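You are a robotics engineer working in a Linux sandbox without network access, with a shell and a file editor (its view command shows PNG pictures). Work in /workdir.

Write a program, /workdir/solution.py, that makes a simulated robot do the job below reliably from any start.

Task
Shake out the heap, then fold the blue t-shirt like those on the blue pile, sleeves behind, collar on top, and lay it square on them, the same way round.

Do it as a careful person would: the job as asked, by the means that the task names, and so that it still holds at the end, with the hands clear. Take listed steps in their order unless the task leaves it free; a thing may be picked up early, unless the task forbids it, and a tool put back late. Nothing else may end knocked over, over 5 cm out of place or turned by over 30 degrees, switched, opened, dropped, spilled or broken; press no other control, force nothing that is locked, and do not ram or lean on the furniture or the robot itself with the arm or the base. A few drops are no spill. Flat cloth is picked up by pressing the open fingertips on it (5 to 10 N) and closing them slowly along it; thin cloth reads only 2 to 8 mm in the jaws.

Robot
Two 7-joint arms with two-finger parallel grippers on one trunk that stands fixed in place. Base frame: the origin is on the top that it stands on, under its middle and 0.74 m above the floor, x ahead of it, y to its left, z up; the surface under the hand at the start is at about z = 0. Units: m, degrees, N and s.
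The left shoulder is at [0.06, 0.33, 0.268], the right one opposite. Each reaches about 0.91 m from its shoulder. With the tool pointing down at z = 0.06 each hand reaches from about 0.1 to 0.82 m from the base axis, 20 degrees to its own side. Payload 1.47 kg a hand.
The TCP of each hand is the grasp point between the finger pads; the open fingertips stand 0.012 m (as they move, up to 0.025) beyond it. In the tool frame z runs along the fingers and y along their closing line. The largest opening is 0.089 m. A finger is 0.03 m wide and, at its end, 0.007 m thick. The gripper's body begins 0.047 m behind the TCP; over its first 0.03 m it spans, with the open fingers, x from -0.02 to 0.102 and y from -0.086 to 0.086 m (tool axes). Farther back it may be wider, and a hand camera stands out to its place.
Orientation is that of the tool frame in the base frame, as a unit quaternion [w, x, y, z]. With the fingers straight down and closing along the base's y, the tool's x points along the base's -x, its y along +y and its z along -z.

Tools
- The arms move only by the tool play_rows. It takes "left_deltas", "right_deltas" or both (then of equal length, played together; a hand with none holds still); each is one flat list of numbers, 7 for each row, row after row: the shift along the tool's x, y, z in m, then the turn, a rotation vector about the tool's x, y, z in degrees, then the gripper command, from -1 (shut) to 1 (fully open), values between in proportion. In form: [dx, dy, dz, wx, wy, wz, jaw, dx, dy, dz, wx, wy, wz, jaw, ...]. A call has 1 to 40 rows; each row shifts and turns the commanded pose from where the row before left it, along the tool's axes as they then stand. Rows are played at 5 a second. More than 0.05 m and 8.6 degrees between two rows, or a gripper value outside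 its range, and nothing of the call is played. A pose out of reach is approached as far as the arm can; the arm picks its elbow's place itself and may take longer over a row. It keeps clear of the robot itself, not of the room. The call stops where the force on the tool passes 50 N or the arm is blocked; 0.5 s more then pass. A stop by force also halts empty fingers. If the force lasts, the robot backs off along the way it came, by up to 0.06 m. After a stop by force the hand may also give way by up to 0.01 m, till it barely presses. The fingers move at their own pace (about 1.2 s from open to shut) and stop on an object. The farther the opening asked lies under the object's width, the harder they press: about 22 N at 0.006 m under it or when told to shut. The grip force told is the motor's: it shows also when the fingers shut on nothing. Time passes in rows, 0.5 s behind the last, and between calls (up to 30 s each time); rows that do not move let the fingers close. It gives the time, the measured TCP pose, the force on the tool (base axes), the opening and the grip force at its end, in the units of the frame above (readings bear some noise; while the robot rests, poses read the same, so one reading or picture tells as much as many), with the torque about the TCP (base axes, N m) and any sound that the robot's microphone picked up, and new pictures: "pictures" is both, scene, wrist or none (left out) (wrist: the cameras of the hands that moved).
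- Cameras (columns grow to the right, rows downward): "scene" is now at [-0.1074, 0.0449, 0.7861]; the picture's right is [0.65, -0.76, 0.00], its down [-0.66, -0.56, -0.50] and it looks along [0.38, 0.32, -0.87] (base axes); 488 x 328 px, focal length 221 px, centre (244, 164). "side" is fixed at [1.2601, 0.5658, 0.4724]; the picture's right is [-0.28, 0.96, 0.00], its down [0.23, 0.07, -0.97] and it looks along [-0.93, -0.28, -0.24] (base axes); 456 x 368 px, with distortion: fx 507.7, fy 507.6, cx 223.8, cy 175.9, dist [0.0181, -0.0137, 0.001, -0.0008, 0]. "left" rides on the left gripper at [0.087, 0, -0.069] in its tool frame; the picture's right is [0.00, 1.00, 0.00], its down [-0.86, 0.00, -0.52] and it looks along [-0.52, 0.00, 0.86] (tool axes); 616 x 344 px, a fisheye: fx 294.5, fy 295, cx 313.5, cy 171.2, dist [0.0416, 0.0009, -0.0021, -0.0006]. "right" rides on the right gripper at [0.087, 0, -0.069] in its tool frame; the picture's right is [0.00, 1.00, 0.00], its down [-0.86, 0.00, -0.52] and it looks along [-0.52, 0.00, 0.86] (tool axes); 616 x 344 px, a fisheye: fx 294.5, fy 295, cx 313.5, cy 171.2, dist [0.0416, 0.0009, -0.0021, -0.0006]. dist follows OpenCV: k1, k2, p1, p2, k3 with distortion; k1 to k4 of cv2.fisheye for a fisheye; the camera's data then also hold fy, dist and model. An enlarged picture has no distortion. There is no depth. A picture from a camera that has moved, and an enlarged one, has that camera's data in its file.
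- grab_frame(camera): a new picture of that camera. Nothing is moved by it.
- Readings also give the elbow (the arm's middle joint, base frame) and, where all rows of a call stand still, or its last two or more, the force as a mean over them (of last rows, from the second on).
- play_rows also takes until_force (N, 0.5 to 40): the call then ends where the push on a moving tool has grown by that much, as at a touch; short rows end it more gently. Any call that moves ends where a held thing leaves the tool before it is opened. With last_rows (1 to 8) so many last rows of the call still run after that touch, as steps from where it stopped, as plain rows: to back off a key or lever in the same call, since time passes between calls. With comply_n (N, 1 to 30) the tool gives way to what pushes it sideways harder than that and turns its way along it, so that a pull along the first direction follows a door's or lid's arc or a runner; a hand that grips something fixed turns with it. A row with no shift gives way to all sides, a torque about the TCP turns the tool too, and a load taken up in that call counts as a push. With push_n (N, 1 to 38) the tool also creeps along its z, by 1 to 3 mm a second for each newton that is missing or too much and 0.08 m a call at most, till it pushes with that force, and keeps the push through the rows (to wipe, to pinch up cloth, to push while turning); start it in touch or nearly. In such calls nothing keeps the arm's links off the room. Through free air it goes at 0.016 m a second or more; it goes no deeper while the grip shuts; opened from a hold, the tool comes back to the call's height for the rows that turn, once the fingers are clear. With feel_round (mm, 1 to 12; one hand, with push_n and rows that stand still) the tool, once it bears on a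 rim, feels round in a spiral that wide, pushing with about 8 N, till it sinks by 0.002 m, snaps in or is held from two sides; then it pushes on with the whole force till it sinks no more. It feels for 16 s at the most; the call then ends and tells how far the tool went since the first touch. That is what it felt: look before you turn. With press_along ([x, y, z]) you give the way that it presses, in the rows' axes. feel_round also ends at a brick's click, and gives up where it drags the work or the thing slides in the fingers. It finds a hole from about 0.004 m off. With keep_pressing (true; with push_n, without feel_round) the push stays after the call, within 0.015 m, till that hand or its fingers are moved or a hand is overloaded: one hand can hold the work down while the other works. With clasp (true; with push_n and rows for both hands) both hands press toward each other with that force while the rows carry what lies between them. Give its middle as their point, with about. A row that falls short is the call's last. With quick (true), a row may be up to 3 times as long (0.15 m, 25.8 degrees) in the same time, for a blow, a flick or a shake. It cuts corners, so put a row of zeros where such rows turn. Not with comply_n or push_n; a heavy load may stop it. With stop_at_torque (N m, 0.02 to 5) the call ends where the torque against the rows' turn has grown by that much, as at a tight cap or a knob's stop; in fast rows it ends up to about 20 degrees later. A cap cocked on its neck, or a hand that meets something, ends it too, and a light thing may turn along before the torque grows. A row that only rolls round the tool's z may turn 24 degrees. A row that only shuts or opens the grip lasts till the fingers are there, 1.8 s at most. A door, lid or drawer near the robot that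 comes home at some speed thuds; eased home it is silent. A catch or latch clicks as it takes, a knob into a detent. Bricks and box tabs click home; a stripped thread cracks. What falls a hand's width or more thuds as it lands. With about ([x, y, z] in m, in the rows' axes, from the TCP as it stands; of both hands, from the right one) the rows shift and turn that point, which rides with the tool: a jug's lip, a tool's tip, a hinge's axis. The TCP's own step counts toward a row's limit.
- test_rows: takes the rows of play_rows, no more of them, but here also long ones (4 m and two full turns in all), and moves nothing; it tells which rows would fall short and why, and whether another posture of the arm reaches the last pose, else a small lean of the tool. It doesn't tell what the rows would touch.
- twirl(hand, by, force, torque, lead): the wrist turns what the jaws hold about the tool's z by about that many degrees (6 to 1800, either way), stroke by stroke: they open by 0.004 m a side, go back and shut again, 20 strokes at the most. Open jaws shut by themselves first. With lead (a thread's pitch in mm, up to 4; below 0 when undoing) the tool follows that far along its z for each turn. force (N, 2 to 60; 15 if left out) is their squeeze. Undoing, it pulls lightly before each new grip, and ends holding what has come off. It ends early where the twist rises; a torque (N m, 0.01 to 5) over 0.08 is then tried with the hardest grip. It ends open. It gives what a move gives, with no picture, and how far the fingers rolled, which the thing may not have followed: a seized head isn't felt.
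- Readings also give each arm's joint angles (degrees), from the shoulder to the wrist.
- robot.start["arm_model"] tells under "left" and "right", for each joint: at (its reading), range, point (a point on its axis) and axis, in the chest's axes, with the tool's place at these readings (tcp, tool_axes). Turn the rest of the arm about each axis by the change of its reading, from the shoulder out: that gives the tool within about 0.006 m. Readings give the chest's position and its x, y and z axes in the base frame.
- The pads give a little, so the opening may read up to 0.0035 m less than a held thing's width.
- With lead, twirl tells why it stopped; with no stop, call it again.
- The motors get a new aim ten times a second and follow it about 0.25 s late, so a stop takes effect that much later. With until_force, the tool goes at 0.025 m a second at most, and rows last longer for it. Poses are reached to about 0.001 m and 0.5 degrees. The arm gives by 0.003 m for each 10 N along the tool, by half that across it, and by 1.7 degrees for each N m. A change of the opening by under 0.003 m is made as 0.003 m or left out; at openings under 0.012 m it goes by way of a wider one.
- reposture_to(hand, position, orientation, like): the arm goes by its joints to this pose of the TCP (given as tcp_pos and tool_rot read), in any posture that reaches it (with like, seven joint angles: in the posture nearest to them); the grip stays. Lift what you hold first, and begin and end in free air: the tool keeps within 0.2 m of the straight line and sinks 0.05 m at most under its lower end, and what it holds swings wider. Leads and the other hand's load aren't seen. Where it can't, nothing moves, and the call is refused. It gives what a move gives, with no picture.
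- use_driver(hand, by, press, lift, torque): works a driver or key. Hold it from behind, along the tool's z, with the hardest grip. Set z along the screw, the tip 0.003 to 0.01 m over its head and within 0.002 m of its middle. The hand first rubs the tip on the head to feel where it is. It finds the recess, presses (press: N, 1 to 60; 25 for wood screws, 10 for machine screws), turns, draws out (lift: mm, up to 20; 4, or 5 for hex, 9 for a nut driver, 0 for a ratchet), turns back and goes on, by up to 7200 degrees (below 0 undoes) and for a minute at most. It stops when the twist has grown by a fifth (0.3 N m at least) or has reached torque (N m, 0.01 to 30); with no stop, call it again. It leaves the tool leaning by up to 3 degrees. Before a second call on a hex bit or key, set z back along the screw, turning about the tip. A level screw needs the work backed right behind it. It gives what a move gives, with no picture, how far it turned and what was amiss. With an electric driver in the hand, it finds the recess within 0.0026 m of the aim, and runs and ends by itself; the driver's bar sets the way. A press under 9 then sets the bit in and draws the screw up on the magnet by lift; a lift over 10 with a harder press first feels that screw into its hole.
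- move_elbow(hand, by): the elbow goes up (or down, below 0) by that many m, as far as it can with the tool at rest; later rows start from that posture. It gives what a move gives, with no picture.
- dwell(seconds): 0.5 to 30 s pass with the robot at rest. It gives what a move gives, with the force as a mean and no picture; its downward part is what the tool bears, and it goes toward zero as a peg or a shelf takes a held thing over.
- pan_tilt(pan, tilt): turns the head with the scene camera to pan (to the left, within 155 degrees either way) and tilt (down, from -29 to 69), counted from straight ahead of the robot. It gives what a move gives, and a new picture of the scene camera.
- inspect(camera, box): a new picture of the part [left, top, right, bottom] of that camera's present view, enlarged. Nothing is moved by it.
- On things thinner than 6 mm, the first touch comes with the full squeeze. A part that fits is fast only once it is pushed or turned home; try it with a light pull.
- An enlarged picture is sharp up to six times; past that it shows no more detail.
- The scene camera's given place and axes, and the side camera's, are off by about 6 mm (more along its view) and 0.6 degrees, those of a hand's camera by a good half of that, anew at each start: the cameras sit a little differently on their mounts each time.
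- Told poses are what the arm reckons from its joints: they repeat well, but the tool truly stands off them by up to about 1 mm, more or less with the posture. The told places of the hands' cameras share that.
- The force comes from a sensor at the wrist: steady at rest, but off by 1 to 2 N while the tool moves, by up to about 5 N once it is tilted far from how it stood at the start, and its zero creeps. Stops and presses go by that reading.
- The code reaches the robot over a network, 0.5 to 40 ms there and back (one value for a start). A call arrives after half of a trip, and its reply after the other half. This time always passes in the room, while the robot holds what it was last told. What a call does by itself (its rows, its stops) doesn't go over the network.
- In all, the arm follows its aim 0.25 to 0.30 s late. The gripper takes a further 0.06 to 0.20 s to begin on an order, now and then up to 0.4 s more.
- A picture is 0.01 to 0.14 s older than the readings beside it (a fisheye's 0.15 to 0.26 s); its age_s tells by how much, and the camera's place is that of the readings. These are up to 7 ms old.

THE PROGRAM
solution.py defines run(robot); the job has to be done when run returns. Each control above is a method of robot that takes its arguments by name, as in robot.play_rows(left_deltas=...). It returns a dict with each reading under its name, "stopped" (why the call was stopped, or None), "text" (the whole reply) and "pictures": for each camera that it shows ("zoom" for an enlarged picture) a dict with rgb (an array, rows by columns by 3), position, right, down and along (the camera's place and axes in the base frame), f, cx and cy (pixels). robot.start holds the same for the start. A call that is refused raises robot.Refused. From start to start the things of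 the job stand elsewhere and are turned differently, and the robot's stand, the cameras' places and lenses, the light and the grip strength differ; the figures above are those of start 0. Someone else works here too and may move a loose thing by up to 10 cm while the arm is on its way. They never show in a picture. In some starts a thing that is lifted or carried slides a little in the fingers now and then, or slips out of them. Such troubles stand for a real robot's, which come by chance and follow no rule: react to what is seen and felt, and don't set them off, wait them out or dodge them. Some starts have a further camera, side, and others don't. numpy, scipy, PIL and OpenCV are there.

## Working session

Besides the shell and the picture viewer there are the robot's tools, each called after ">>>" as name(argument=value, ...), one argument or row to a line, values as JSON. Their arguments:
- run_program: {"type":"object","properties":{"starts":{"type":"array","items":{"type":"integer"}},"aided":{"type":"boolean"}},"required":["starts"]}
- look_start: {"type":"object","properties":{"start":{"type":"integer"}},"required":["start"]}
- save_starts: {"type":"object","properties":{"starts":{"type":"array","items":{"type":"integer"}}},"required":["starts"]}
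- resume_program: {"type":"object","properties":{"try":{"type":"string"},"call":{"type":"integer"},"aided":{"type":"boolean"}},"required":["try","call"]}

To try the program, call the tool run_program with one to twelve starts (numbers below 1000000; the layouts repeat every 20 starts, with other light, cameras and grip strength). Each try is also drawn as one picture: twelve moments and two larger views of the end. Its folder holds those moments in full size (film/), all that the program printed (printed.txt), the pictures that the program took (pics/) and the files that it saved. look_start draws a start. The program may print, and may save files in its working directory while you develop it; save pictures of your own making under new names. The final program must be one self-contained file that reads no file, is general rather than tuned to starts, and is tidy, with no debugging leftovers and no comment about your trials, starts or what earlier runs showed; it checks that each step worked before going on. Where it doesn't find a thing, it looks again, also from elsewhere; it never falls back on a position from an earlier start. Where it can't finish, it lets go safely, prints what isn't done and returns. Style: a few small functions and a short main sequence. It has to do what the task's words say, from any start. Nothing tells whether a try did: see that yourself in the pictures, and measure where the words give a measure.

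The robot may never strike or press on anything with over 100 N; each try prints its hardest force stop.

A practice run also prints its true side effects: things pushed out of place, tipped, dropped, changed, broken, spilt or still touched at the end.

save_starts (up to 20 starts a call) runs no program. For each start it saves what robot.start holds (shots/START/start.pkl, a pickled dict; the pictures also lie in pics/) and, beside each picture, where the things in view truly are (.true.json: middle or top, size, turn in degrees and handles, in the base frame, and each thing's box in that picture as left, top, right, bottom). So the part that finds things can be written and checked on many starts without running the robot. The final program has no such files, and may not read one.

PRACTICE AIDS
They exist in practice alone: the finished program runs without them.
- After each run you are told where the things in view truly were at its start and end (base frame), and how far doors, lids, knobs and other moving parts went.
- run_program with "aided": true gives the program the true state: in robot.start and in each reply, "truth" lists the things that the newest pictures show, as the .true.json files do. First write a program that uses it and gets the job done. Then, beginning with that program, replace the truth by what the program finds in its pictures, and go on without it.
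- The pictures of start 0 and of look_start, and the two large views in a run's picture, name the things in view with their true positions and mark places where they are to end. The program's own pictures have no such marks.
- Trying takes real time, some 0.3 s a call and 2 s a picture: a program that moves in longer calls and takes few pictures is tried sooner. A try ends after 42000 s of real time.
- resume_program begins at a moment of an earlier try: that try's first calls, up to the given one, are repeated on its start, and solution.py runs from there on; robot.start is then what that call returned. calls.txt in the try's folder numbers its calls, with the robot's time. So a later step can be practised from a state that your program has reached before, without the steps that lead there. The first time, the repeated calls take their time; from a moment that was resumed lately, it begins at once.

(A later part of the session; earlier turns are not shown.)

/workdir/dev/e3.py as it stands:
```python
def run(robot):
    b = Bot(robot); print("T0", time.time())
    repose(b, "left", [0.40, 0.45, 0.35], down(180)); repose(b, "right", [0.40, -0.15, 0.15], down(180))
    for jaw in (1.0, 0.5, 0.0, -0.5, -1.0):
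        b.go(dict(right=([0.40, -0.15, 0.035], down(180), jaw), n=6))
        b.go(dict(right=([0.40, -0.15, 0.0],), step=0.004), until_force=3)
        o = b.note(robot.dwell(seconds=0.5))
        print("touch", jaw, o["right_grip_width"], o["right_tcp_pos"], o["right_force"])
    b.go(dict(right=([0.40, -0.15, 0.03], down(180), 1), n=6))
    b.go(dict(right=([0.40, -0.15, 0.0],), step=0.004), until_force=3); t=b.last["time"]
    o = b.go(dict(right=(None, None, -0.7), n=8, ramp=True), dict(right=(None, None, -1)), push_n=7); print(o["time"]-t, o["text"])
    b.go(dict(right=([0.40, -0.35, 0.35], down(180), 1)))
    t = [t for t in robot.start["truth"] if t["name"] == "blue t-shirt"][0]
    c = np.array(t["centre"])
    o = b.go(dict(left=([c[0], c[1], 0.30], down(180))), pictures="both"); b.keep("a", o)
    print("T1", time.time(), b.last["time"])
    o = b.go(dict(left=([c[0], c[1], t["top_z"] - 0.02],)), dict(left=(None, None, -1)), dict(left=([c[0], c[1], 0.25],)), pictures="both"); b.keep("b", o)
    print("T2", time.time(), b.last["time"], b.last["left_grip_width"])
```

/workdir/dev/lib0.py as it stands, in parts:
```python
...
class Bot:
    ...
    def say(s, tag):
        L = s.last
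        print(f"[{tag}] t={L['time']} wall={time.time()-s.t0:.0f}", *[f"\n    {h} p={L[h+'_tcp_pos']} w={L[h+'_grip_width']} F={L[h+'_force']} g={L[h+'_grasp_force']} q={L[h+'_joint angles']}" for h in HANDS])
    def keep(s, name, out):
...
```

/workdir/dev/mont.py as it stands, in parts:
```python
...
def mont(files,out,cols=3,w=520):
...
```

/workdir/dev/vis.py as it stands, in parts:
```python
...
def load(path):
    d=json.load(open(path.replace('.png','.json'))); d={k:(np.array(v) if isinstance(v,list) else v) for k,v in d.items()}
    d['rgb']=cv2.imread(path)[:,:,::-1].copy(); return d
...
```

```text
truly, at the start (base frame, m): blue t-shirt middle [0.358, 0.177, 0.054], its own corners (two of the hem, then the upper outer ends) [[0.44, 0.138, 0.002], [0.415, 0.155, 0.002], [0.446, 0.225, 0.026], [0.435, 0.218, 0.001]], the middle of its top edge [0.328, 0.186, 0.087], 10% lying open; folded blue t-shirt middle [0.354, 0.493, 0.029], turned 91.0 degrees; folded blue t-shirt middle [0.348, 0.5, 0.009], turned 89.0 degrees
truly, at the end (base frame, m): blue t-shirt middle [0.362, 0.185, 0.07], its own corners (two of the hem, then the upper outer ends) [[0.44, 0.138, 0.002], [0.415, 0.155, 0.002], [0.448, 0.232, 0.032], [0.441, 0.218, 0.012]], the middle of its top edge [0.355, 0.201, 0.156], 10% lying open; green shorts middle [0.395, -0.564, 0.04], its own corners (two of the hem, then the upper outer ends) [[0.338, -0.381, 0.031], [0.323, -0.398, 0.042], [0.242, -0.512, 0.033], [0.243, -0.501, 0.043]], the middle of its top edge [0.234, -0.692, 0.049], 33% lying open; folded blue t-shirt middle [0.354, 0.493, 0.029], turned 91.0 degrees; folded green shorts middle [0.373, -0.549, 0.024], turned 91.0 degrees; folded green shorts middle [0.391, -0.535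, 0.008], turned 89.0 degrees; folded blue t-shirt middle [0.348, 0.5, 0.009], turned 89.0 degrees
r along as the tool got
touch 0.0 0.044 [0.4007, -0.1502, 0.0238] [-0.5, -0.4, 0.7]
   stopped: stopped in row 5 (right hand): the force on the tool changed by as much as was asked; the commanded pose now lies on the row's line, as far along as the tool got
touch -0.5 0.022 [0.4003, -0.15, 0.0253] [0.0, 0.0, 0.4]
   stopped: stopped in row 5 (right hand): the force on the tool changed by as much as was asked; the commanded pose now lies on the row's line, as far along as the tool got
touch -1.0 0.0 [0.3998, -0.1503, 0.0243] [0.0, -0.2, 0.5]
   stopped: stopped in row 7 (right hand): the force on the tool changed by as much as was asked; the commanded pose now lies on the row's line, as far along as the tool got
   stopped: stopped in row 1 (right hand): the held thing left the tool; the commanded pose is now the measured one
1.6999999999999957 time: 37.3
left_tcp_pos: [0.3998, 0.4501, 0.3498]
left_tool_rot: [0.001, 1.0, -0.001, 0.002]
left_force: [0.5, -0.4, 0.0]
left_torque: [0.06, 0.06, 0.01]
left_grip_width: 0.0888
left_grasp_force: 0.1
left_joint angles: [-17.4, -22.8, -1.7, 119.4, -0.5, 83.3, -19.0]
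left_elbow: [-0.003, 0.3122, 0.5579]
right_tcp_pos: [0.4012, -0.1485, 0.0167]
right_tool_rot: [0.0, 1.0, -0.003, 0.0]
right_force: [0.1, -0.3, -0.1]
right_torque: [0.04, 0.02, 0.0]
right_grip_width: 0.0796
right_grasp_force: 0.1
right_joint angles: [26.9, 10.2, 1.0, 146.4, -0.5, 23.4, 28.6]
right_elbow: [0.1521, -0.282, 0.547]
right joints allow a turn about the tool's z of: [190.0, -250.0]
chest position: [0.0001, -0.0002, 0.268]
chest axes: [[1.0, 0.0, 0.0], [0.0, 1.0, 0.0], [0.0, 0.0, 1.0]]
head pan, tilt: [23.9, 57.5]
stopped in row 1 (right hand): the held thing left the tool; the commanded pose is now the measured one
   truth a {'name': 'blue t-shirt', 'centre': [0.358, 0.177, 0.054], 'corners': [[0.273, 0.1, 0.113], [0.434, 0.063, 0.022], [0.44, 0.266, 0.03], [0.346, 0.286, 0.014]], 'top_z': 0.166, 'own_corners': [[0.44, 0.138, 0.002], [0.415, 0.155, 0.002], [0.446, 0.225, 0.026], [0.435, 0.218, 0.001]], 'lies_open': 0.1, 'neck': [0.328, 0.186, 0.087]}
T1 1798836278.6853797 41.8
   truth b {'name': 'blue t-shirt', 'centre': [0.362, 0.185, 0.07], 'corners': [[0.295, 0.1, 0.074], [0.435, 0.063, 0.022], [0.439, 0.272, 0.027], [0.279, 0.232, 0.096]], 'top_z': 0.251, 'own_corners': [[0.44, 0.138, 0.002], [0.415, 0.155, 0.002], [0.448, 0.232, 0.032], [0.441, 0.218, 0.012]], 'lies_open': 0.1, 'neck': [0.355, 0.201, 0.156]}
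T2 1798836382.938564 45.8 0.004

start 27: the program ran to its end; ended at 45 s after 23 calls; force stops 0; side effects: staff tee is still touched; picture: runs/004_start27/film.png
truly, at the start (base frame, m): blue t-shirt middle [0.342, 0.174, 0.054], its own corners (two of the hem, then the upper outer ends) [[0.26, 0.212, 0.002], [0.285, 0.195, 0.002], [0.254, 0.125, 0.026], [0.265, 0.132, 0.001]], the middle of its top edge [0.372, 0.164, 0.087], 10% lying open; folded blue t-shirt middle [0.36, 0.526, 0.029], turned 92.0 degrees; folded blue t-shirt middle [0.354, 0.533, 0.009], turned 89.0 degrees; laundry tub middle [0.015, 0.585, 0.03], turned 90.0 degrees
truly, at the end (base frame, m): blue t-shirt middle [0.338, 0.166, 0.07], its own corners (two of the hem, then the upper outer ends) [[0.26, 0.212, 0.002], [0.285, 0.195, 0.002], [0.252, 0.118, 0.031], [0.26, 0.132, 0.012]], the middle of its top edge [0.342, 0.154, 0.156], 10% lying open; green shorts middle [0.395, -0.564, 0.04], its own corners (two of the hem, then the upper outer ends) [[0.338, -0.381, 0.031], [0.323, -0.398, 0.042], [0.243, -0.512, 0.033], [0.243, -0.501, 0.043]], the middle of its top edge [0.235, -0.692, 0.049], 33% lying open; folded green shorts middle [0.373, -0.549, 0.024], turned 91.0 degrees; folded green shorts middle [0.391, -0.534, 0.008], turned 89.0 degrees; folded blue t-shirt middle [0.36, 0.526, 0.029], turned 92.0 degrees; folded blue t-shirt middle [0.354, 0.533, 0.009], turned 89.0 degrees
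0.2, -0.1, 0.7]
   stopped: stopped in row 4 (right hand): the force on the tool changed by as much as was asked; the commanded pose now lies on the row's line, as far along as the tool got
touch -0.5 0.0221 [0.4, -0.1496, 0.0253] [0.3, 0.1, 0.4]
   stopped: stopped in row 5 (right hand): the force on the tool changed by as much as was asked; the commanded pose now lies on the row's line, as far along as the tool got
touch -1.0 0.0 [0.4, -0.1505, 0.0242] [-0.1, -0.2, 0.5]
   stopped: stopped in row 7 (right hand): the force on the tool changed by as much as was asked; the commanded pose now lies on the row's line, as far along as the tool got
   stopped: stopped in row 2 (right hand): the held thing left the tool; the commanded pose is now the measured one
2.3000000000000043 time: 36.6
left_tcp_pos: [0.4, 0.45, 0.3504]
left_tool_rot: [0.001, 1.0, -0.001, 0.0]
left_force: [0.0, 0.0, -0.2]
left_mean force: [-0.03, 0.07, -0.09]
left_torque: [0.0, -0.01, 0.0]
left_grip_width: 0.0888
left_grasp_force: 0.1
left_joint angles: [-18.0, -22.6, -1.1, 119.0, -0.4, 83.6, -19.1]
left_elbow: [-0.001, 0.3109, 0.5592]
right_tcp_pos: [0.4011, -0.1492, 0.0196]
right_tool_rot: [0.0, 1.0, 0.001, 0.0]
right_force: [-1.0, -0.5, 3.4]
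right_mean force: [-0.99, -0.98, 9.29]
right_torque: [0.0, 0.11, -0.01]
right_grip_width: 0.066
right_grasp_force: 0.5
right_joint angles: [27.2, 9.6, 0.7, 146.6, -0.3, 23.8, 28.1]
right_elbow: [0.149, -0.284, 0.548]
right joints allow a turn about the tool's z of: [190.0, -250.0]
chest position: [-0.0001, -0.0001, 0.268]
chest axes: [[1.0, 0.0, 0.0], [0.0, 1.0, 0.0], [0.0, 0.0, 1.0]]
head pan, tilt: [16.8, 56.8]
stopped in row 2 (right hand): the held thing left the tool; the commanded pose is now the measured one
   truth a {'name': 'blue t-shirt', 'centre': [0.342, 0.174, 0.054], 'corners': [[0.26, 0.084, 0.029], [0.354, 0.064, 0.014], [0.427, 0.25, 0.113], [0.266, 0.287, 0.022]], 'top_z': 0.166, 'own_corners': [[0.26, 0.212, 0.002], [0.285, 0.195, 0.002], [0.254, 0.125, 0.026], [0.265, 0.132, 0.001]], 'lies_open': 0.1, 'neck': [0.372, 0.164, 0.087]}
T1 1798836245.8171515 41.2
   truth b {'name': 'blue t-shirt', 'centre': [0.338, 0.166, 0.07], 'corners': [[0.261, 0.078, 0.027], [0.421, 0.12, 0.098], [0.404, 0.251, 0.074], [0.265, 0.287, 0.022]], 'top_z': 0.252, 'own_corners': [[0.26, 0.212, 0.002], [0.285, 0.195, 0.002], [0.252, 0.118, 0.031], [0.26, 0.132, 0.012]], 'lies_open': 0.1, 'neck': [0.342, 0.154, 0.156]}
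T2 1798836345.580364 45.2 0.0041

start 28: the program ran to its end; ended at 45 s after 23 calls; force stops 0; side effects: staff tee is still touched; picture: runs/004_start28/film.png
truly, at the start (base frame, m): blue t-shirt middle [0.358, 0.177, 0.054], its own corners (two of the hem, then the upper outer ends) [[0.44, 0.138, 0.002], [0.415, 0.155, 0.002], [0.446, 0.225, 0.026], [0.435, 0.218, 0.001]], the middle of its top edge [0.328, 0.186, 0.087], 10% lying open; folded blue t-shirt middle [0.383, 0.527, 0.029], turned 91.0 degrees; folded blue t-shirt middle [0.376, 0.535, 0.009], turned 88.0 degrees
truly, at the end (base frame, m): blue t-shirt middle [0.361, 0.186, 0.069], its own corners (two of the hem, then the upper outer ends) [[0.44, 0.138, 0.002], [0.415, 0.155, 0.002], [0.447, 0.232, 0.032], [0.44, 0.219, 0.012]], the middle of its top edge [0.345, 0.197, 0.14], 10% lying open; green shorts middle [0.395, -0.564, 0.04], its own corners (two of the hem, then the upper outer ends) [[0.338, -0.381, 0.031], [0.323, -0.398, 0.042], [0.242, -0.512, 0.033], [0.243, -0.501, 0.043]], the middle of its top edge [0.234, -0.692, 0.049], 33% lying open; folded green shorts middle [0.373, -0.549, 0.024], turned 91.0 degrees; folded green shorts middle [0.391, -0.535, 0.008], turned 89.0 degrees; folded blue t-shirt middle [0.383, 0.527, 0.029], turned 91.0 degrees; folded blue t-shirt middle [0.376, 0.535, 0.009], turned 88.0 degrees
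.1, 0.4]
   stopped: stopped in row 5 (right hand): the force on the tool changed by as much as was asked; the commanded pose now lies on the row's line, as far along as the tool got
touch -0.5 0.022 [0.4004, -0.1494, 0.0253] [0.3, 0.0, 0.2]
   stopped: stopped in row 5 (right hand): the force on the tool changed by as much as was asked; the commanded pose now lies on the row's line, as far along as the tool got
touch -1.0 0.0 [0.3997, -0.1505, 0.0242] [0.0, -0.1, 0.3]
   stopped: stopped in row 7 (right hand): the force on the tool changed by as much as was asked; the commanded pose now lies on the row's line, as far along as the tool got
   stopped: stopped in row 3 (right hand): the held thing left the tool; the commanded pose is now the measured one
2.3000000000000043 time: 36.6
left_tcp_pos: [0.4, 0.45, 0.3503]
left_tool_rot: [0.001, 1.0, -0.001, -0.001]
left_force: [0.1, 0.0, 0.0]
left_mean force: [-0.02, -0.12, 0.02]
left_torque: [0.0, 0.02, -0.01]
left_grip_width: 0.0888
left_grasp_force: 0.1
left_joint angles: [-17.2, -22.6, -1.8, 119.0, -0.7, 83.7, -18.8]
left_elbow: [-0.0021, 0.3128, 0.5593]
right_tcp_pos: [0.402, -0.148, 0.0214]
right_tool_rot: [0.0, 1.0, -0.001, -0.002]
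right_force: [0.1, -0.1, -0.3]
right_mean force: [-1.65, -0.8, 11.19]
right_torque: [0.01, 0.02, 0.0]
right_grip_width: 0.0608
right_grasp_force: 0.1
right_joint angles: [24.5, 9.5, 3.4, 146.1, -1.2, 24.6, 28.9]
right_elbow: [0.1499, -0.2862, 0.5482]
right joints allow a turn about the tool's z of: [150.0, -250.0]
chest position: [-0.0, -0.0001, 0.2679]
chest axes: [[1.0, 0.0, 0.0], [0.0, 1.0, 0.0], [0.0, 0.0, 1.0]]
head pan, tilt: [13.9, 58.4]
stopped in row 3 (right hand): the held thing left the tool; the commanded pose is now the measured one
   truth a {'name': 'blue t-shirt', 'centre': [0.358, 0.177, 0.054], 'corners': [[0.273, 0.1, 0.113], [0.434, 0.063, 0.022], [0.44, 0.266, 0.03], [0.346, 0.286, 0.014]], 'top_z': 0.166, 'own_corners': [[0.44, 0.138, 0.002], [0.415, 0.155, 0.002], [0.446, 0.225, 0.026], [0.435, 0.218, 0.001]], 'lies_open': 0.1, 'neck': [0.328, 0.186, 0.087]}
T1 1798836246.5840168 40.9
   truth b {'name': 'blue t-shirt', 'centre': [0.361, 0.186, 0.069], 'corners': [[0.295, 0.1, 0.074], [0.434, 0.063, 0.022], [0.439, 0.272, 0.027], [0.279, 0.232, 0.093]], 'top_z': 0.25, 'own_corners': [[0.44, 0.138, 0.002], [0.415, 0.155, 0.002], [0.447, 0.232, 0.032], [0.44, 0.219, 0.012]], 'lies_open': 0.1, 'neck': [0.345, 0.197, 0.14]}
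T2 1798836349.9985604 45.1 0.004

start 29: the program ran to its end; ended at 47 s after 23 calls; force stops 0; side effects: staff tee is still touched; picture: runs/004_start29/film.png
truly, at the start (base frame, m): blue t-shirt middle [0.358, 0.152, 0.044], its own corners (two of the hem, then the upper outer ends) [[0.452, 0.16, 0.003], [0.348, 0.134, 0.002], [0.439, 0.278, 0.012], [0.427, 0.093, 0.001]], the middle of its top edge [0.249, 0.184, 0.005], 12% lying open; folded blue t-shirt middle [0.366, 0.506, 0.029], turned 88.0 degrees; folded blue t-shirt middle [0.36, 0.517, 0.009], turned 86.0 degrees
truly, at the end (base frame, m): blue t-shirt middle [0.358, 0.16, 0.079], its own corners (two of the hem, then the upper outer ends) [[0.47, 0.171, 0.002], [0.359, 0.129, 0.002], [0.434, 0.282, 0.013], [0.429, 0.093, 0.001]], the middle of its top edge [0.249, 0.184, 0.005], 12% lying open; green shorts middle [0.395, -0.564, 0.04], its own corners (two of the hem, then the upper outer ends) [[0.338, -0.381, 0.031], [0.323, -0.398, 0.042], [0.242, -0.512, 0.033], [0.243, -0.501, 0.043]], the middle of its top edge [0.234, -0.692, 0.049], 33% lying open; folded green shorts middle [0.373, -0.549, 0.024], turned 91.0 degrees; folded green shorts middle [0.391, -0.535, 0.008], turned 89.0 degrees; folded blue t-shirt middle [0.366, 0.506, 0.029], turned 88.0 degrees; folded blue t-shirt middle [0.36, 0.517, 0.009], turned 86.0 degrees
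  stopped: stopped in row 4 (right hand): the force on the tool changed by as much as was asked; the commanded pose now lies on the row's line, as far along as the tool got
touch -0.5 0.0229 [0.4003, -0.1504, 0.0254] [0.2, 0.1, 0.5]
   stopped: stopped in row 5 (right hand): the force on the tool changed by as much as was asked; the commanded pose now lies on the row's line, as far along as the tool got
touch -1.0 0.0 [0.3999, -0.1499, 0.0247] [-0.1, 0.2, 0.9]
   stopped: stopped in row 6 (right hand): the force on the tool changed by as much as was asked; the commanded pose now lies on the row's line, as far along as the tool got
   stopped: stopped in row 4 (right hand): the held thing left the tool; the commanded pose is now the measured one
3.6000000000000014 time: 37.9
left_tcp_pos: [0.4001, 0.4503, 0.3502]
left_tool_rot: [0.001, 1.0, 0.001, 0.0]
left_force: [-0.5, -0.2, -0.1]
left_mean force: [-0.44, -0.15, -0.09]
left_torque: [0.02, -0.07, 0.01]
left_grip_width: 0.0889
left_grasp_force: 0.1
left_joint angles: [-16.4, -22.6, -2.4, 119.1, -0.9, 83.6, -18.5]
left_elbow: [-0.0021, 0.314, 0.5588]
right_tcp_pos: [0.4007, -0.1497, 0.0231]
right_tool_rot: [0.0, 1.0, 0.004, 0.001]
right_force: [0.1, 0.1, 0.2]
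right_mean force: [-1.03, -0.54, 9.42]
right_torque: [-0.02, 0.02, -0.01]
right_grip_width: 0.0512
right_grasp_force: 0.1
right_joint angles: [25.7, 8.9, 2.1, 146.7, -0.9, 24.4, 28.2]
right_elbow: [0.147, -0.286, 0.5489]
right joints allow a turn about the tool's z of: [150.0, -250.0]
chest position: [0.0001, -0.0, 0.2679]
chest axes: [[1.0, 0.0, 0.0], [0.0, 1.0, 0.0], [0.0, 0.0, 1.0]]
head pan, tilt: [23.8, 57.7]
stopped in row 4 (right hand): the held thing left the tool; the commanded pose is now the measured one
   truth a {'name': 'blue t-shirt', 'centre': [0.358, 0.152, 0.044], 'corners': [[0.25, 0.224, 0.01], [0.295, 0.077, 0.061], [0.448, 0.082, 0.003], [0.424, 0.297, 0.007]], 'top_z': 0.144, 'own_corners': [[0.452, 0.16, 0.003], [0.348, 0.134, 0.002], [0.439, 0.278, 0.012], [0.427, 0.093, 0.001]], 'lies_open': 0.12, 'neck': [0.249, 0.184, 0.005]}
T1 1798836272.979277 42.4
   truth b {'name': 'blue t-shirt', 'centre': [0.358, 0.16, 0.079], 'corners': [[0.25, 0.224, 0.01], [0.328, 0.058, 0.009], [0.457, 0.093, 0.022], [0.418, 0.301, 0.008]], 'top_z': 0.262, 'own_corners': [[0.47, 0.171, 0.002], [0.359, 0.129, 0.002], [0.434, 0.282, 0.013], [0.429, 0.093, 0.001]], 'lies_open': 0.12, 'neck': [0.249, 0.184, 0.005]}
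T2 1798836407.5369067 47.3 0.0052

start 30: the program ran to its end; ended at 46 s after 23 calls; force stops 0; side effects: staff tee is still touched; picture: runs/004_start30/film.png
truly, at the start (base frame, m): blue t-shirt middle [0.342, 0.198, 0.044], its own corners (two of the hem, then the upper outer ends) [[0.248, 0.19, 0.004], [0.352, 0.216, 0.002], [0.261, 0.073, 0.012], [0.273, 0.257, 0.001]], the middle of its top edge [0.451, 0.166, 0.005], 12% lying open; folded blue t-shirt middle [0.353, 0.53, 0.029], turned 92.0 degrees; folded blue t-shirt middle [0.346, 0.537, 0.009], turned 89.0 degrees
truly, at the end (base frame, m): blue t-shirt middle [0.343, 0.19, 0.078], its own corners (two of the hem, then the upper outer ends) [[0.239, 0.18, 0.002], [0.344, 0.22, 0.002], [0.267, 0.068, 0.013], [0.271, 0.257, 0.001]], the middle of its top edge [0.451, 0.166, 0.005], 12% lying open; green shorts middle [0.395, -0.564, 0.04], its own corners (two of the hem, then the upper outer ends) [[0.338, -0.381, 0.031], [0.323, -0.398, 0.042], [0.242, -0.512, 0.033], [0.243, -0.501, 0.043]], the middle of its top edge [0.234, -0.692, 0.049], 33% lying open; folded green shorts middle [0.373, -0.549, 0.024], turned 91.0 degrees; folded green shorts middle [0.391, -0.535, 0.008], turned 89.0 degrees; folded blue t-shirt middle [0.353, 0.53, 0.029], turned 92.0 degrees; folded blue t-shirt middle [0.346, 0.537, 0.009], turned 89.0 degrees
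 tool got
touch 0.0 0.0448 [0.3992, -0.1506, 0.0234] [-0.5, 0.2, 0.3]
   stopped: stopped in row 5 (right hand): the force on the tool changed by as much as was asked; the commanded pose now lies on the row's line, as far along as the tool got
touch -0.5 0.022 [0.4006, -0.1499, 0.0249] [0.0, 0.1, -0.2]
   stopped: stopped in row 5 (right hand): the force on the tool changed by as much as was asked; the commanded pose now lies on the row's line, as far along as the tool got
touch -1.0 0.0 [0.3992, -0.1502, 0.024] [-0.2, 0.1, 0.2]
   stopped: stopped in row 7 (right hand): the force on the tool changed by as much as was asked; the commanded pose now lies on the row's line, as far along as the tool got
   stopped: stopped in row 1 (right hand): the held thing left the tool; the commanded pose is now the measured one
1.4000000000000057 time: 35.7
left_tcp_pos: [0.4003, 0.4496, 0.3501]
left_tool_rot: [-0.001, 1.0, 0.002, 0.0]
left_force: [-0.2, -0.1, -0.1]
left_torque: [0.03, -0.03, -0.01]
left_grip_width: 0.0888
left_grasp_force: 0.0
left_joint angles: [-19.0, -22.6, -0.3, 119.1, -0.2, 83.5, -19.1]
left_elbow: [-0.001, 0.309, 0.559]
right_tcp_pos: [0.4016, -0.1482, 0.016]
right_tool_rot: [0.001, 1.0, 0.003, -0.001]
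right_force: [0.0, 0.5, -0.5]
right_torque: [-0.08, -0.01, -0.01]
right_grip_width: 0.0796
right_grasp_force: 0.1
right_joint angles: [28.7, 10.4, -0.6, 146.3, 0.2, 23.4, 27.6]
right_elbow: [0.1519, -0.2799, 0.547]
right joints allow a turn about the tool's z of: [190.0, -250.0]
chest position: [-0.0001, -0.0001, 0.268]
chest axes: [[1.0, 0.0, 0.0], [0.0, 1.0, 0.0], [0.0, 0.0, 1.0]]
head pan, tilt: [11.1, 59.4]
stopped in row 1 (right hand): the held thing left the tool; the commanded pose is now the measured one
   truth a {'name': 'blue t-shirt', 'centre': [0.342, 0.198, 0.044], 'corners': [[0.252, 0.268, 0.003], [0.276, 0.053, 0.007], [0.45, 0.126, 0.01], [0.405, 0.273, 0.061]], 'top_z': 0.144, 'own_corners': [[0.248, 0.19, 0.004], [0.352, 0.216, 0.002], [0.261, 0.073, 0.012], [0.273, 0.257, 0.001]], 'lies_open': 0.12, 'neck': [0.451, 0.166, 0.005]}
T1 1798836273.5289679 40.6
   truth b {'name': 'blue t-shirt', 'centre': [0.343, 0.19, 0.078], 'corners': [[0.243, 0.257, 0.022], [0.282, 0.049, 0.008], [0.45, 0.126, 0.01], [0.373, 0.292, 0.009]], 'top_z': 0.262, 'own_corners': [[0.239, 0.18, 0.002], [0.344, 0.22, 0.002], [0.267, 0.068, 0.013], [0.271, 0.257, 0.001]], 'lies_open': 0.12, 'neck': [0.451, 0.166, 0.005]}
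T2 1798836430.938605 46.4 0.0052

start 31: the program ran to its end; ended at 46 s after 23 calls; force stops 0; side effects: staff tee is still touched; picture: runs/004_start31/film.png
truly, at the start (base frame, m): blue t-shirt middle [0.358, 0.153, 0.044], its own corners (two of the hem, then the upper outer ends) [[0.452, 0.16, 0.003], [0.348, 0.134, 0.002], [0.439, 0.278, 0.012], [0.427, 0.093, 0.001]], the middle of its top edge [0.249, 0.184, 0.005], 12% lying open; folded blue t-shirt middle [0.367, 0.502, 0.029], turned 94.0 degrees; folded blue t-shirt middle [0.362, 0.507, 0.009], turned 91.0 degrees
truly, at the end (base frame, m): blue t-shirt middle [0.358, 0.16, 0.079], its own corners (two of the hem, then the upper outer ends) [[0.468, 0.172, 0.002], [0.361, 0.13, 0.002], [0.434, 0.282, 0.013], [0.429, 0.093, 0.001]], the middle of its top edge [0.249, 0.184, 0.005], 12% lying open; green shorts middle [0.395, -0.564, 0.04], its own corners (two of the hem, then the upper outer ends) [[0.338, -0.381, 0.031], [0.323, -0.398, 0.042], [0.243, -0.512, 0.033], [0.243, -0.501, 0.043]], the middle of its top edge [0.235, -0.692, 0.049], 33% lying open; folded green shorts middle [0.373, -0.549, 0.024], turned 91.0 degrees; folded green shorts middle [0.391, -0.534, 0.008], turned 89.0 degrees; folded blue t-shirt middle [0.367, 0.502, 0.029], turned 94.0 degrees; folded blue t-shirt middle [0.362, 0.507, 0.009], turned 91.0 degrees
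5]
   stopped: stopped in row 5 (right hand): the force on the tool changed by as much as was asked; the commanded pose now lies on the row's line, as far along as the tool got
touch -0.5 0.0224 [0.4004, -0.1499, 0.0253] [0.0, -0.2, 0.7]
   stopped: stopped in row 5 (right hand): the force on the tool changed by as much as was asked; the commanded pose now lies on the row's line, as far along as the tool got
touch -1.0 0.0 [0.3994, -0.15, 0.0243] [0.0, 0.3, 0.5]
   stopped: stopped in row 7 (right hand): the force on the tool changed by as much as was asked; the commanded pose now lies on the row's line, as far along as the tool got
   stopped: stopped in row 5 (right hand): the held thing left the tool; the commanded pose is now the measured one
2.8000000000000043 time: 37.1
left_tcp_pos: [0.3997, 0.4502, 0.3497]
left_tool_rot: [0.001, 1.0, 0.002, -0.001]
left_force: [-0.4, 0.3, -0.3]
left_mean force: [-0.53, 0.25, -0.17]
left_torque: [-0.04, -0.05, 0.01]
left_grip_width: 0.0888
left_grasp_force: 0.0
left_joint angles: [-16.7, -22.6, -2.3, 119.2, -0.8, 83.6, -18.5]
left_elbow: [-0.0019, 0.3139, 0.5588]
right_tcp_pos: [0.4014, -0.1494, 0.024]
right_tool_rot: [0.0, 1.0, 0.002, -0.001]
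right_force: [0.0, -0.1, 0.2]
right_mean force: [-1.1, -1.21, 11.59]
right_torque: [0.01, 0.01, 0.0]
right_grip_width: 0.0416
right_grasp_force: 0.7
right_joint angles: [28.0, 8.8, -0.1, 146.4, 0.2, 24.9, 27.5]
right_elbow: [0.1461, -0.285, 0.5498]
right joints allow a turn about the tool's z of: [190.0, -210.0]
chest position: [0.0, -0.0, 0.268]
chest axes: [[1.0, 0.0, 0.0], [0.0, 1.0, 0.0], [0.0, 0.0, 1.0]]
head pan, tilt: [10.2, 59.6]
stopped in row 5 (right hand): the held thing left the tool; the commanded pose is now the measured one
   truth a {'name': 'blue t-shirt', 'centre': [0.358, 0.153, 0.044], 'corners': [[0.249, 0.224, 0.01], [0.295, 0.077, 0.061], [0.448, 0.082, 0.003], [0.424, 0.297, 0.007]], 'top_z': 0.144, 'own_corners': [[0.452, 0.16, 0.003], [0.348, 0.134, 0.002], [0.439, 0.278, 0.012], [0.427, 0.093, 0.001]], 'lies_open': 0.12, 'neck': [0.249, 0.184, 0.005]}
T1 1798836272.0571094 41.6
   truth b {'name': 'blue t-shirt', 'centre': [0.358, 0.16, 0.079], 'corners': [[0.249, 0.224, 0.01], [0.327, 0.059, 0.009], [0.457, 0.093, 0.022], [0.418, 0.301, 0.008]], 'top_z': 0.262, 'own_corners': [[0.468, 0.172, 0.002], [0.361, 0.13, 0.002], [0.434, 0.282, 0.013], [0.429, 0.093, 0.001]], 'lies_open': 0.12, 'neck': [0.249, 0.184, 0.005]}
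T2 1798836402.46207 46.4 0.006
```

```bash
cd /workdir; grep -h touch runs/004_start20/printed.txt runs/004_start27/printed.txt; cat runs/004_start21/calls.txt | tail -3
cat > dev/lib1.py <<'EOF'
import time, pickle, json
import numpy as np, cv2
from scipy import ndimage
from scipy.spatial.transform import Rotation as Rot
from scipy.optimize import least_squares

HANDS = ("left", "right")
SIDE = {"left": 1, "right": -1}
OTHER = {"left": "right", "right": "left"}
LOG = open("log.txt", "w")
def log(*a):
    print(*[np.round(v, 3).tolist() if isinstance(v, (np.ndarray, float)) else v for v in a], file=LOG, flush=True)

def tool(yaw, pitch=0.0, roll=0.0):
    return Rot.from_euler("ZYX", [yaw, -pitch, 180], degrees=True) * Rot.from_euler("z", roll, degrees=True)

def azimuth(h, p):
    return float(np.degrees(np.arctan2(p[1] - SIDE[h] * 0.33, p[0] - 0.06)))

def jaw_for(width):
    return float(np.clip(width / 0.0445 - 1, -1, 1))

class Bot:
    def __init__(s, robot):
        s.r = robot; s.last = dict(robot.start); s.t0 = time.time(); s.k = 0; s.truth = {}
        s.jaw = {h: (-1.0 if s.last[h + "_grip_width"] < 0.025 else jaw_for(s.last[h + "_grip_width"])) for h in HANDS}
        s.note(robot.start)
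    def note(s, out):
        s.last.update({k: v for k, v in out.items() if k != "pictures"})
        for t in out.get("truth") or []: s.truth[t["name"]] = t
        return out
    def pos(s, h): return np.array(s.last[h + "_tcp_pos"], float)
    def rot(s, h):
        w, x, y, z = s.last[h + "_tool_rot"]; return Rot.from_quat([x, y, z, w])
    def width(s, h): return s.last[h + "_grip_width"]
    def rows(s, h, poses):
        p, R = s.pos(h), s.rot(h); out = []
        for q, Q, jaw in poses:
            d = R.inv().apply(q - p); w = (R.inv() * Q).as_rotvec(degrees=True)
            out += list(np.where(abs(d) < 1e-9, 0, d)) + list(np.where(abs(w) < 1e-7, 0, w)) + [jaw]
            p, R = q, Q
        return [float(v) for v in out]
    def path(s, legs, step, turn):
        hands = [h for h in HANDS if any(h in l for l in legs)]
        cur = {h: (s.pos(h), s.rot(h), s.jaw[h]) for h in hands}
        tracks = {h: [] for h in hands}
        for leg in legs:
            goal = {}
            for h in hands:
                g = list(leg.get(h, ())) + [None] * 3
                goal[h] = tuple(c if v is None else v for c, v in zip(cur[h], g))
                goal[h] = (np.array(goal[h][0], float),) + goal[h][1:]
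            n = leg.get("n", 1)
            for h in hands:
                n = max(n, int(np.ceil(np.linalg.norm(goal[h][0] - cur[h][0]) / leg.get("step", step) - 1e-6)),
                        int(np.ceil(np.degrees((cur[h][1].inv() * goal[h][1]).magnitude()) / leg.get("turn", turn) - 1e-6)))
            for h in hands:
                rv = (cur[h][1].inv() * goal[h][1]).as_rotvec()
                for k in range(1, n + 1):
                    t = k / n
                    tracks[h].append((cur[h][0] + (goal[h][0] - cur[h][0]) * t, cur[h][1] * Rot.from_rotvec(rv * t), goal[h][2]))
            cur = goal
        return tracks
    def go(s, *legs, step=0.045, turn=8.0, **kw):
        tracks = s.path(legs, step, turn)
        n = len(next(iter(tracks.values()))); t0 = s.last["time"]
        for i in range(0, n, 40):
            out = s.note(s.r.play_rows(**{h + "_deltas": s.rows(h, t[i:i + 40]) for h, t in tracks.items()}, **kw))
            for h, t in tracks.items(): s.jaw[h] = t[i:i + 40][-1][2]
            if out["stopped"]:
                log("   stopped:", out["stopped"][:90]); break
        for h, t in tracks.items():
            e = np.linalg.norm(t[-1][0] - s.pos(h))
            if e > 0.006 and not out["stopped"]: log("   short", h, float(e), t[-1][0], out["text"].split("\n")[-1][:150])
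        if s.last["time"] - t0 > n * 0.2 + 1.5: log("   slow: rows", n, "took", float(s.last["time"] - t0))
        return out
    def fast(s, *legs, step=0.08, turn=16, **kw):
        return s.go(*legs, step=step, turn=turn, quick=True, **kw)
    def say(s, tag):
        L = s.last
        log(f"[{tag}] t={L['time']} wall={time.time()-s.t0:.0f}", *[f"\n    {h} p={L[h+'_tcp_pos']} w={L[h+'_grip_width']} F={L[h+'_force']} q={np.round(L[h+'_joint angles']).astype(int).tolist()}" for h in HANDS])
    def snap(s, tag, camera="scene", box=None):
        out = s.note(s.r.inspect(camera=camera, box=box) if box else s.r.grab_frame(camera=camera))
        pic = next(iter(out["pictures"].values())); s.k += 1
        pickle.dump(dict(pic=pic, truth=s.truth, last={k: v for k, v in s.last.items() if k not in ("pictures", "text")}), open(f"s{s.k:03d}_{tag}.pkl", "wb"))
        t = s.truth.get("blue t-shirt")
        if t: log("   snap", s.k, tag, "own", t["own_corners"], "neck", t["neck"], "open", t["lies_open"], "top", t["top_z"])
        return pic

def fk(h, q):
    sg = -SIDE[h]
    pts = np.array([[0, 0, 0], [0, 0, 0], [0, 0, .293], [.0525, 0, .293], [-.025, 0, .6355], [-.025, 0, .6355], [-.101, 0, .7325]]) + [0.06, -sg * 0.33, 0.268]
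    R = np.eye(3); t = np.zeros(3)
    for k, (p, d) in enumerate(zip(pts, np.radians(q))):
        Q = Rot.from_rotvec(np.array([0, 1.0, 0] if k % 2 else [0, 0, sg]) * d).as_matrix()
        t = t + R @ (p - Q @ p); R = R @ Q
    return R @ (pts[6] + [0, 0, 0.1497]) + t, R @ np.diag([-1.0, -1, 1])

LO = np.array([-170, -112, -170, 0, -170, -92, -170.]); HI = np.array([170, 114, 170, 178, 170, 175, 170.])
def ik(h, p, R):
    az = azimuth(h, p) * -SIDE[h]; best = None
    for q5, q6, q7 in [(0, 80, 90), (0, 80, -90)]:
        def f(q):
            P, T = fk(h, q)
            return np.r_[(P - p) * 100, (Rot.from_matrix(T) * R.inv()).as_rotvec() * 30, q[2] * 0.002, q[4] * 0.0005, q[6] * 0.0005]
        r = least_squares(f, np.clip([az, 10, 0, 90, q5, q6, q7], LO + 1, HI - 1), bounds=(LO, HI), max_nfev=40)
        if best is None or r.cost < best.cost: best = r
    return best.x, best.cost
def repose(b, h, p, R):
    q, c = ik(h, np.array(p, float), R)
    x, y, z, w = R.as_quat()
    return b.note(b.r.reposture_to(hand=h, position=[float(v) for v in p], orientation=[float(w), float(x), float(y), float(z)], like=[float(v) for v in q]))

def project(pic, P):
    d = np.asarray(P, float) - pic["position"]
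    x, y, z = d @ pic["right"], d @ pic["down"], d @ pic["along"]
    if pic.get("model") == "fisheye":
        r = np.hypot(x, y) + 1e-9; th = np.arctan2(r, z); k = pic["dist"]
        s = th * (1 + k[0] * th**2 + k[1] * th**4 + k[2] * th**6 + k[3] * th**8) / r
    else: s = 1 / np.maximum(z, 1e-6)
    return np.stack([pic["cx"] + pic["f"] * x * s, pic["cy"] + pic.get("fy", pic["f"]) * y * s], -1)

RES = 0.002
GX, GY = np.meshgrid(np.arange(0.70, -0.1, -RES), np.arange(0.76, -0.76, -RES), indexing="ij")
def top_view(pic, z=0.0):
    uv = project(pic, np.stack([GX, GY, np.full_like(GX, z)], -1)).astype(np.float32) - 0.5
    return cv2.remap(np.ascontiguousarray(pic["rgb"]), uv[..., 0], uv[..., 1], cv2.INTER_LINEAR)
def blue(rgb):
    c = cv2.GaussianBlur(rgb, (0, 0), 0.8).astype(np.float32)
    return (c[..., 2] - c[..., 0]) / (c[..., 2] + c[..., 0] + 12) > 0.24
def table_box(pic, x0=0.03, x1=0.66, y=0.42):
    uv = project(pic, [[x, s * y, 0] for x in (x0, x1) for s in (-1, 1)]); H, W = pic["rgb"].shape[:2]
    lo = np.maximum(uv.min(0), 0); hi = np.minimum(uv.max(0), [W, H])
    return [int(lo[0]), int(lo[1]), int(hi[0]), int(hi[1])]

def start_no(robot):
    return int(np.argmin(np.linalg.norm(np.array(STARTS) - robot.start["left_tcp_pos"], axis=1)))
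EOF
python3 - <<'EOF'
import pickle
st=[pickle.load(open(f'/workdir/shots/{i}/start.pkl','rb'))['left_tcp_pos'] for i in range(20)]
open('/workdir/dev/lib1.py','a').write("STARTS = "+repr([list(map(float,s)) for s in st])+"\n")
EOF
cd /tmp; python3 - <<'EOF'
exec(open('/workdir/dev/lib1.py').read())
print(fk('left',[-43.9, -58.7, 53.9, 144.5, 44.1, 82.9, 164.3]), fk('right',[67.6, -73.3, -41.5, 99.4, -57.8, 131.4, -173.1]))
print(tool(0).as_matrix().round(2), tool(0,90).as_matrix().round(2))
for p,pi in [([.36,-.08,.9],90),([.36,-.08,.9],110),([.36,0,.98],115),([.36,0,1.02],125),([.4,.4,.4],30),([.3,.44,.65],60),([.68,.44,.1],0),([.75,.3,.1],20),([.85,.26,.1],50),([.25,.33,.025],0),([.22,.33,.025],0)]:
    t=time.time();q,c=ik('left',np.array(p),tool(azimuth('left',p),pi)); print(p,pi,q.round(),round(c,3),round(time.time()-t,2))
import glob
ims=[]
for i in range(20):
    s=pickle.load(open(f'/workdir/shots/{i}/start.pkl','rb'))
    v=top_view(s['pictures']['scene']); m=blue(v); v=v.copy(); v[m^ndimage.binary_erosion(m,iterations=2)]=(255,0,0); ims.append(v[:,:,::-1].copy())
import sys; sys.path.insert(0,'/workdir/dev'); from mont import mont
mont(ims,'/workdir/v/m.png',4,380)
EOF
```

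```text
touch 1.0 0.0889 [0.3996, -0.1498, 0.0125] [0.1, 0.4, 0.9]
touch 0.5 0.0669 [0.4004, -0.1495, 0.0198] [-0.2, 0.1, 0.6]
touch 0.0 0.0441 [0.4, -0.1506, 0.0239] [0.2, -0.1, 0.6]
touch -0.5 0.022 [0.4001, -0.1498, 0.0254] [-0.1, 0.1, 0.4]
touch -1.0 0.0 [0.3998, -0.15, 0.0246] [-0.3, 0.0, 0.3]
touch 1.0 0.0888 [0.3997, -0.1497, 0.0124] [0.2, -0.2, 0.1]
touch 0.5 0.0667 [0.4, -0.1497, 0.0195] [0.0, 0.0, 0.2]
touch 0.0 0.0439 [0.3999, -0.1504, 0.0239] [-0.2, -0.1, 0.7]
touch -0.5 0.0221 [0.4, -0.1496, 0.0253] [0.3, 0.1, 0.4]
touch -1.0 0.0 [0.4, -0.1505, 0.0242] [-0.1, -0.2, 0.5]
21 37.9 s play_rows
22 40.5 s play_rows
23 47.8 s play_rows
(array([0.340591  , 0.19877736, 0.20983552]), array([[-9.99975416e-01,  8.73841686e-04, -6.95724768e-03],
       [ 8.82979451e-04,  9.99998752e-01, -1.31045348e-03],
       [ 6.95609387e-03, -1.31656437e-03, -9.99974939e-01]])) (array([ 0.30083953, -0.62019481,  0.40048259]), array([[-9.99998730e-01, -1.48679524e-03, -5.74041831e-04],
       [-1.48626905e-03,  9.99998476e-01, -9.15992893e-04],
       [ 5.75402850e-04, -9.15138549e-04, -9.99999416e-01]]))
[[ 1.  0.  0.]
 [ 0. -1. -0.]
 [ 0.  0. -1.]] [[ 0. -0.  1.]
 [ 0. -1. -0.]
 [ 1.  0. -0.]]
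[0.36, -0.08, 0.9] 90 [54. -5. -0. 61.  0. 35. -0.] 0.0 0.09
[0.36, -0.08, 0.9] 110 [ 54. -10.   0.  82.   0.  -2.  -0.] 0.0 0.12
[0.36, 0, 0.98] 115 [ 48. -10.  -0.  70.   0.   6.  -0.] 0.0 0.12
[0.36, 0, 1.02] 125 [48. -1.  0. 58. -0. -1.  0.] 0.0 0.09
[0.4, 0.4, 0.4] 30 [-12. -49.  -0. 139.  -0.  60.   0.] 0.0 0.09
[0.3, 0.44, 0.65] 60 [-32. -61.   1. 118.   7.  64.  -5.] 0.0 0.11
[0.68, 0.44, 0.1] 0 [-10.  38.  -0.  84.   0.  58.  -0.] 0.0 0.07
[0.75, 0.3, 0.1] 20 [ 2. 38. -0. 92.  0. 30. -0.] 0.0 0.08
[0.85, 0.26, 0.1] 50 [ 5. 53. -0. 84. -0. -7.  0.] 0.0 0.12
[0.25, 0.33, 0.025] 0 [-49. -78.  85. 178.  84.  78. -47.] 0.016 0.08
[0.22, 0.33, 0.025] 0 [ -50. -105.   92.  178.   90.  107.  -48.] 2.478 0.09
```

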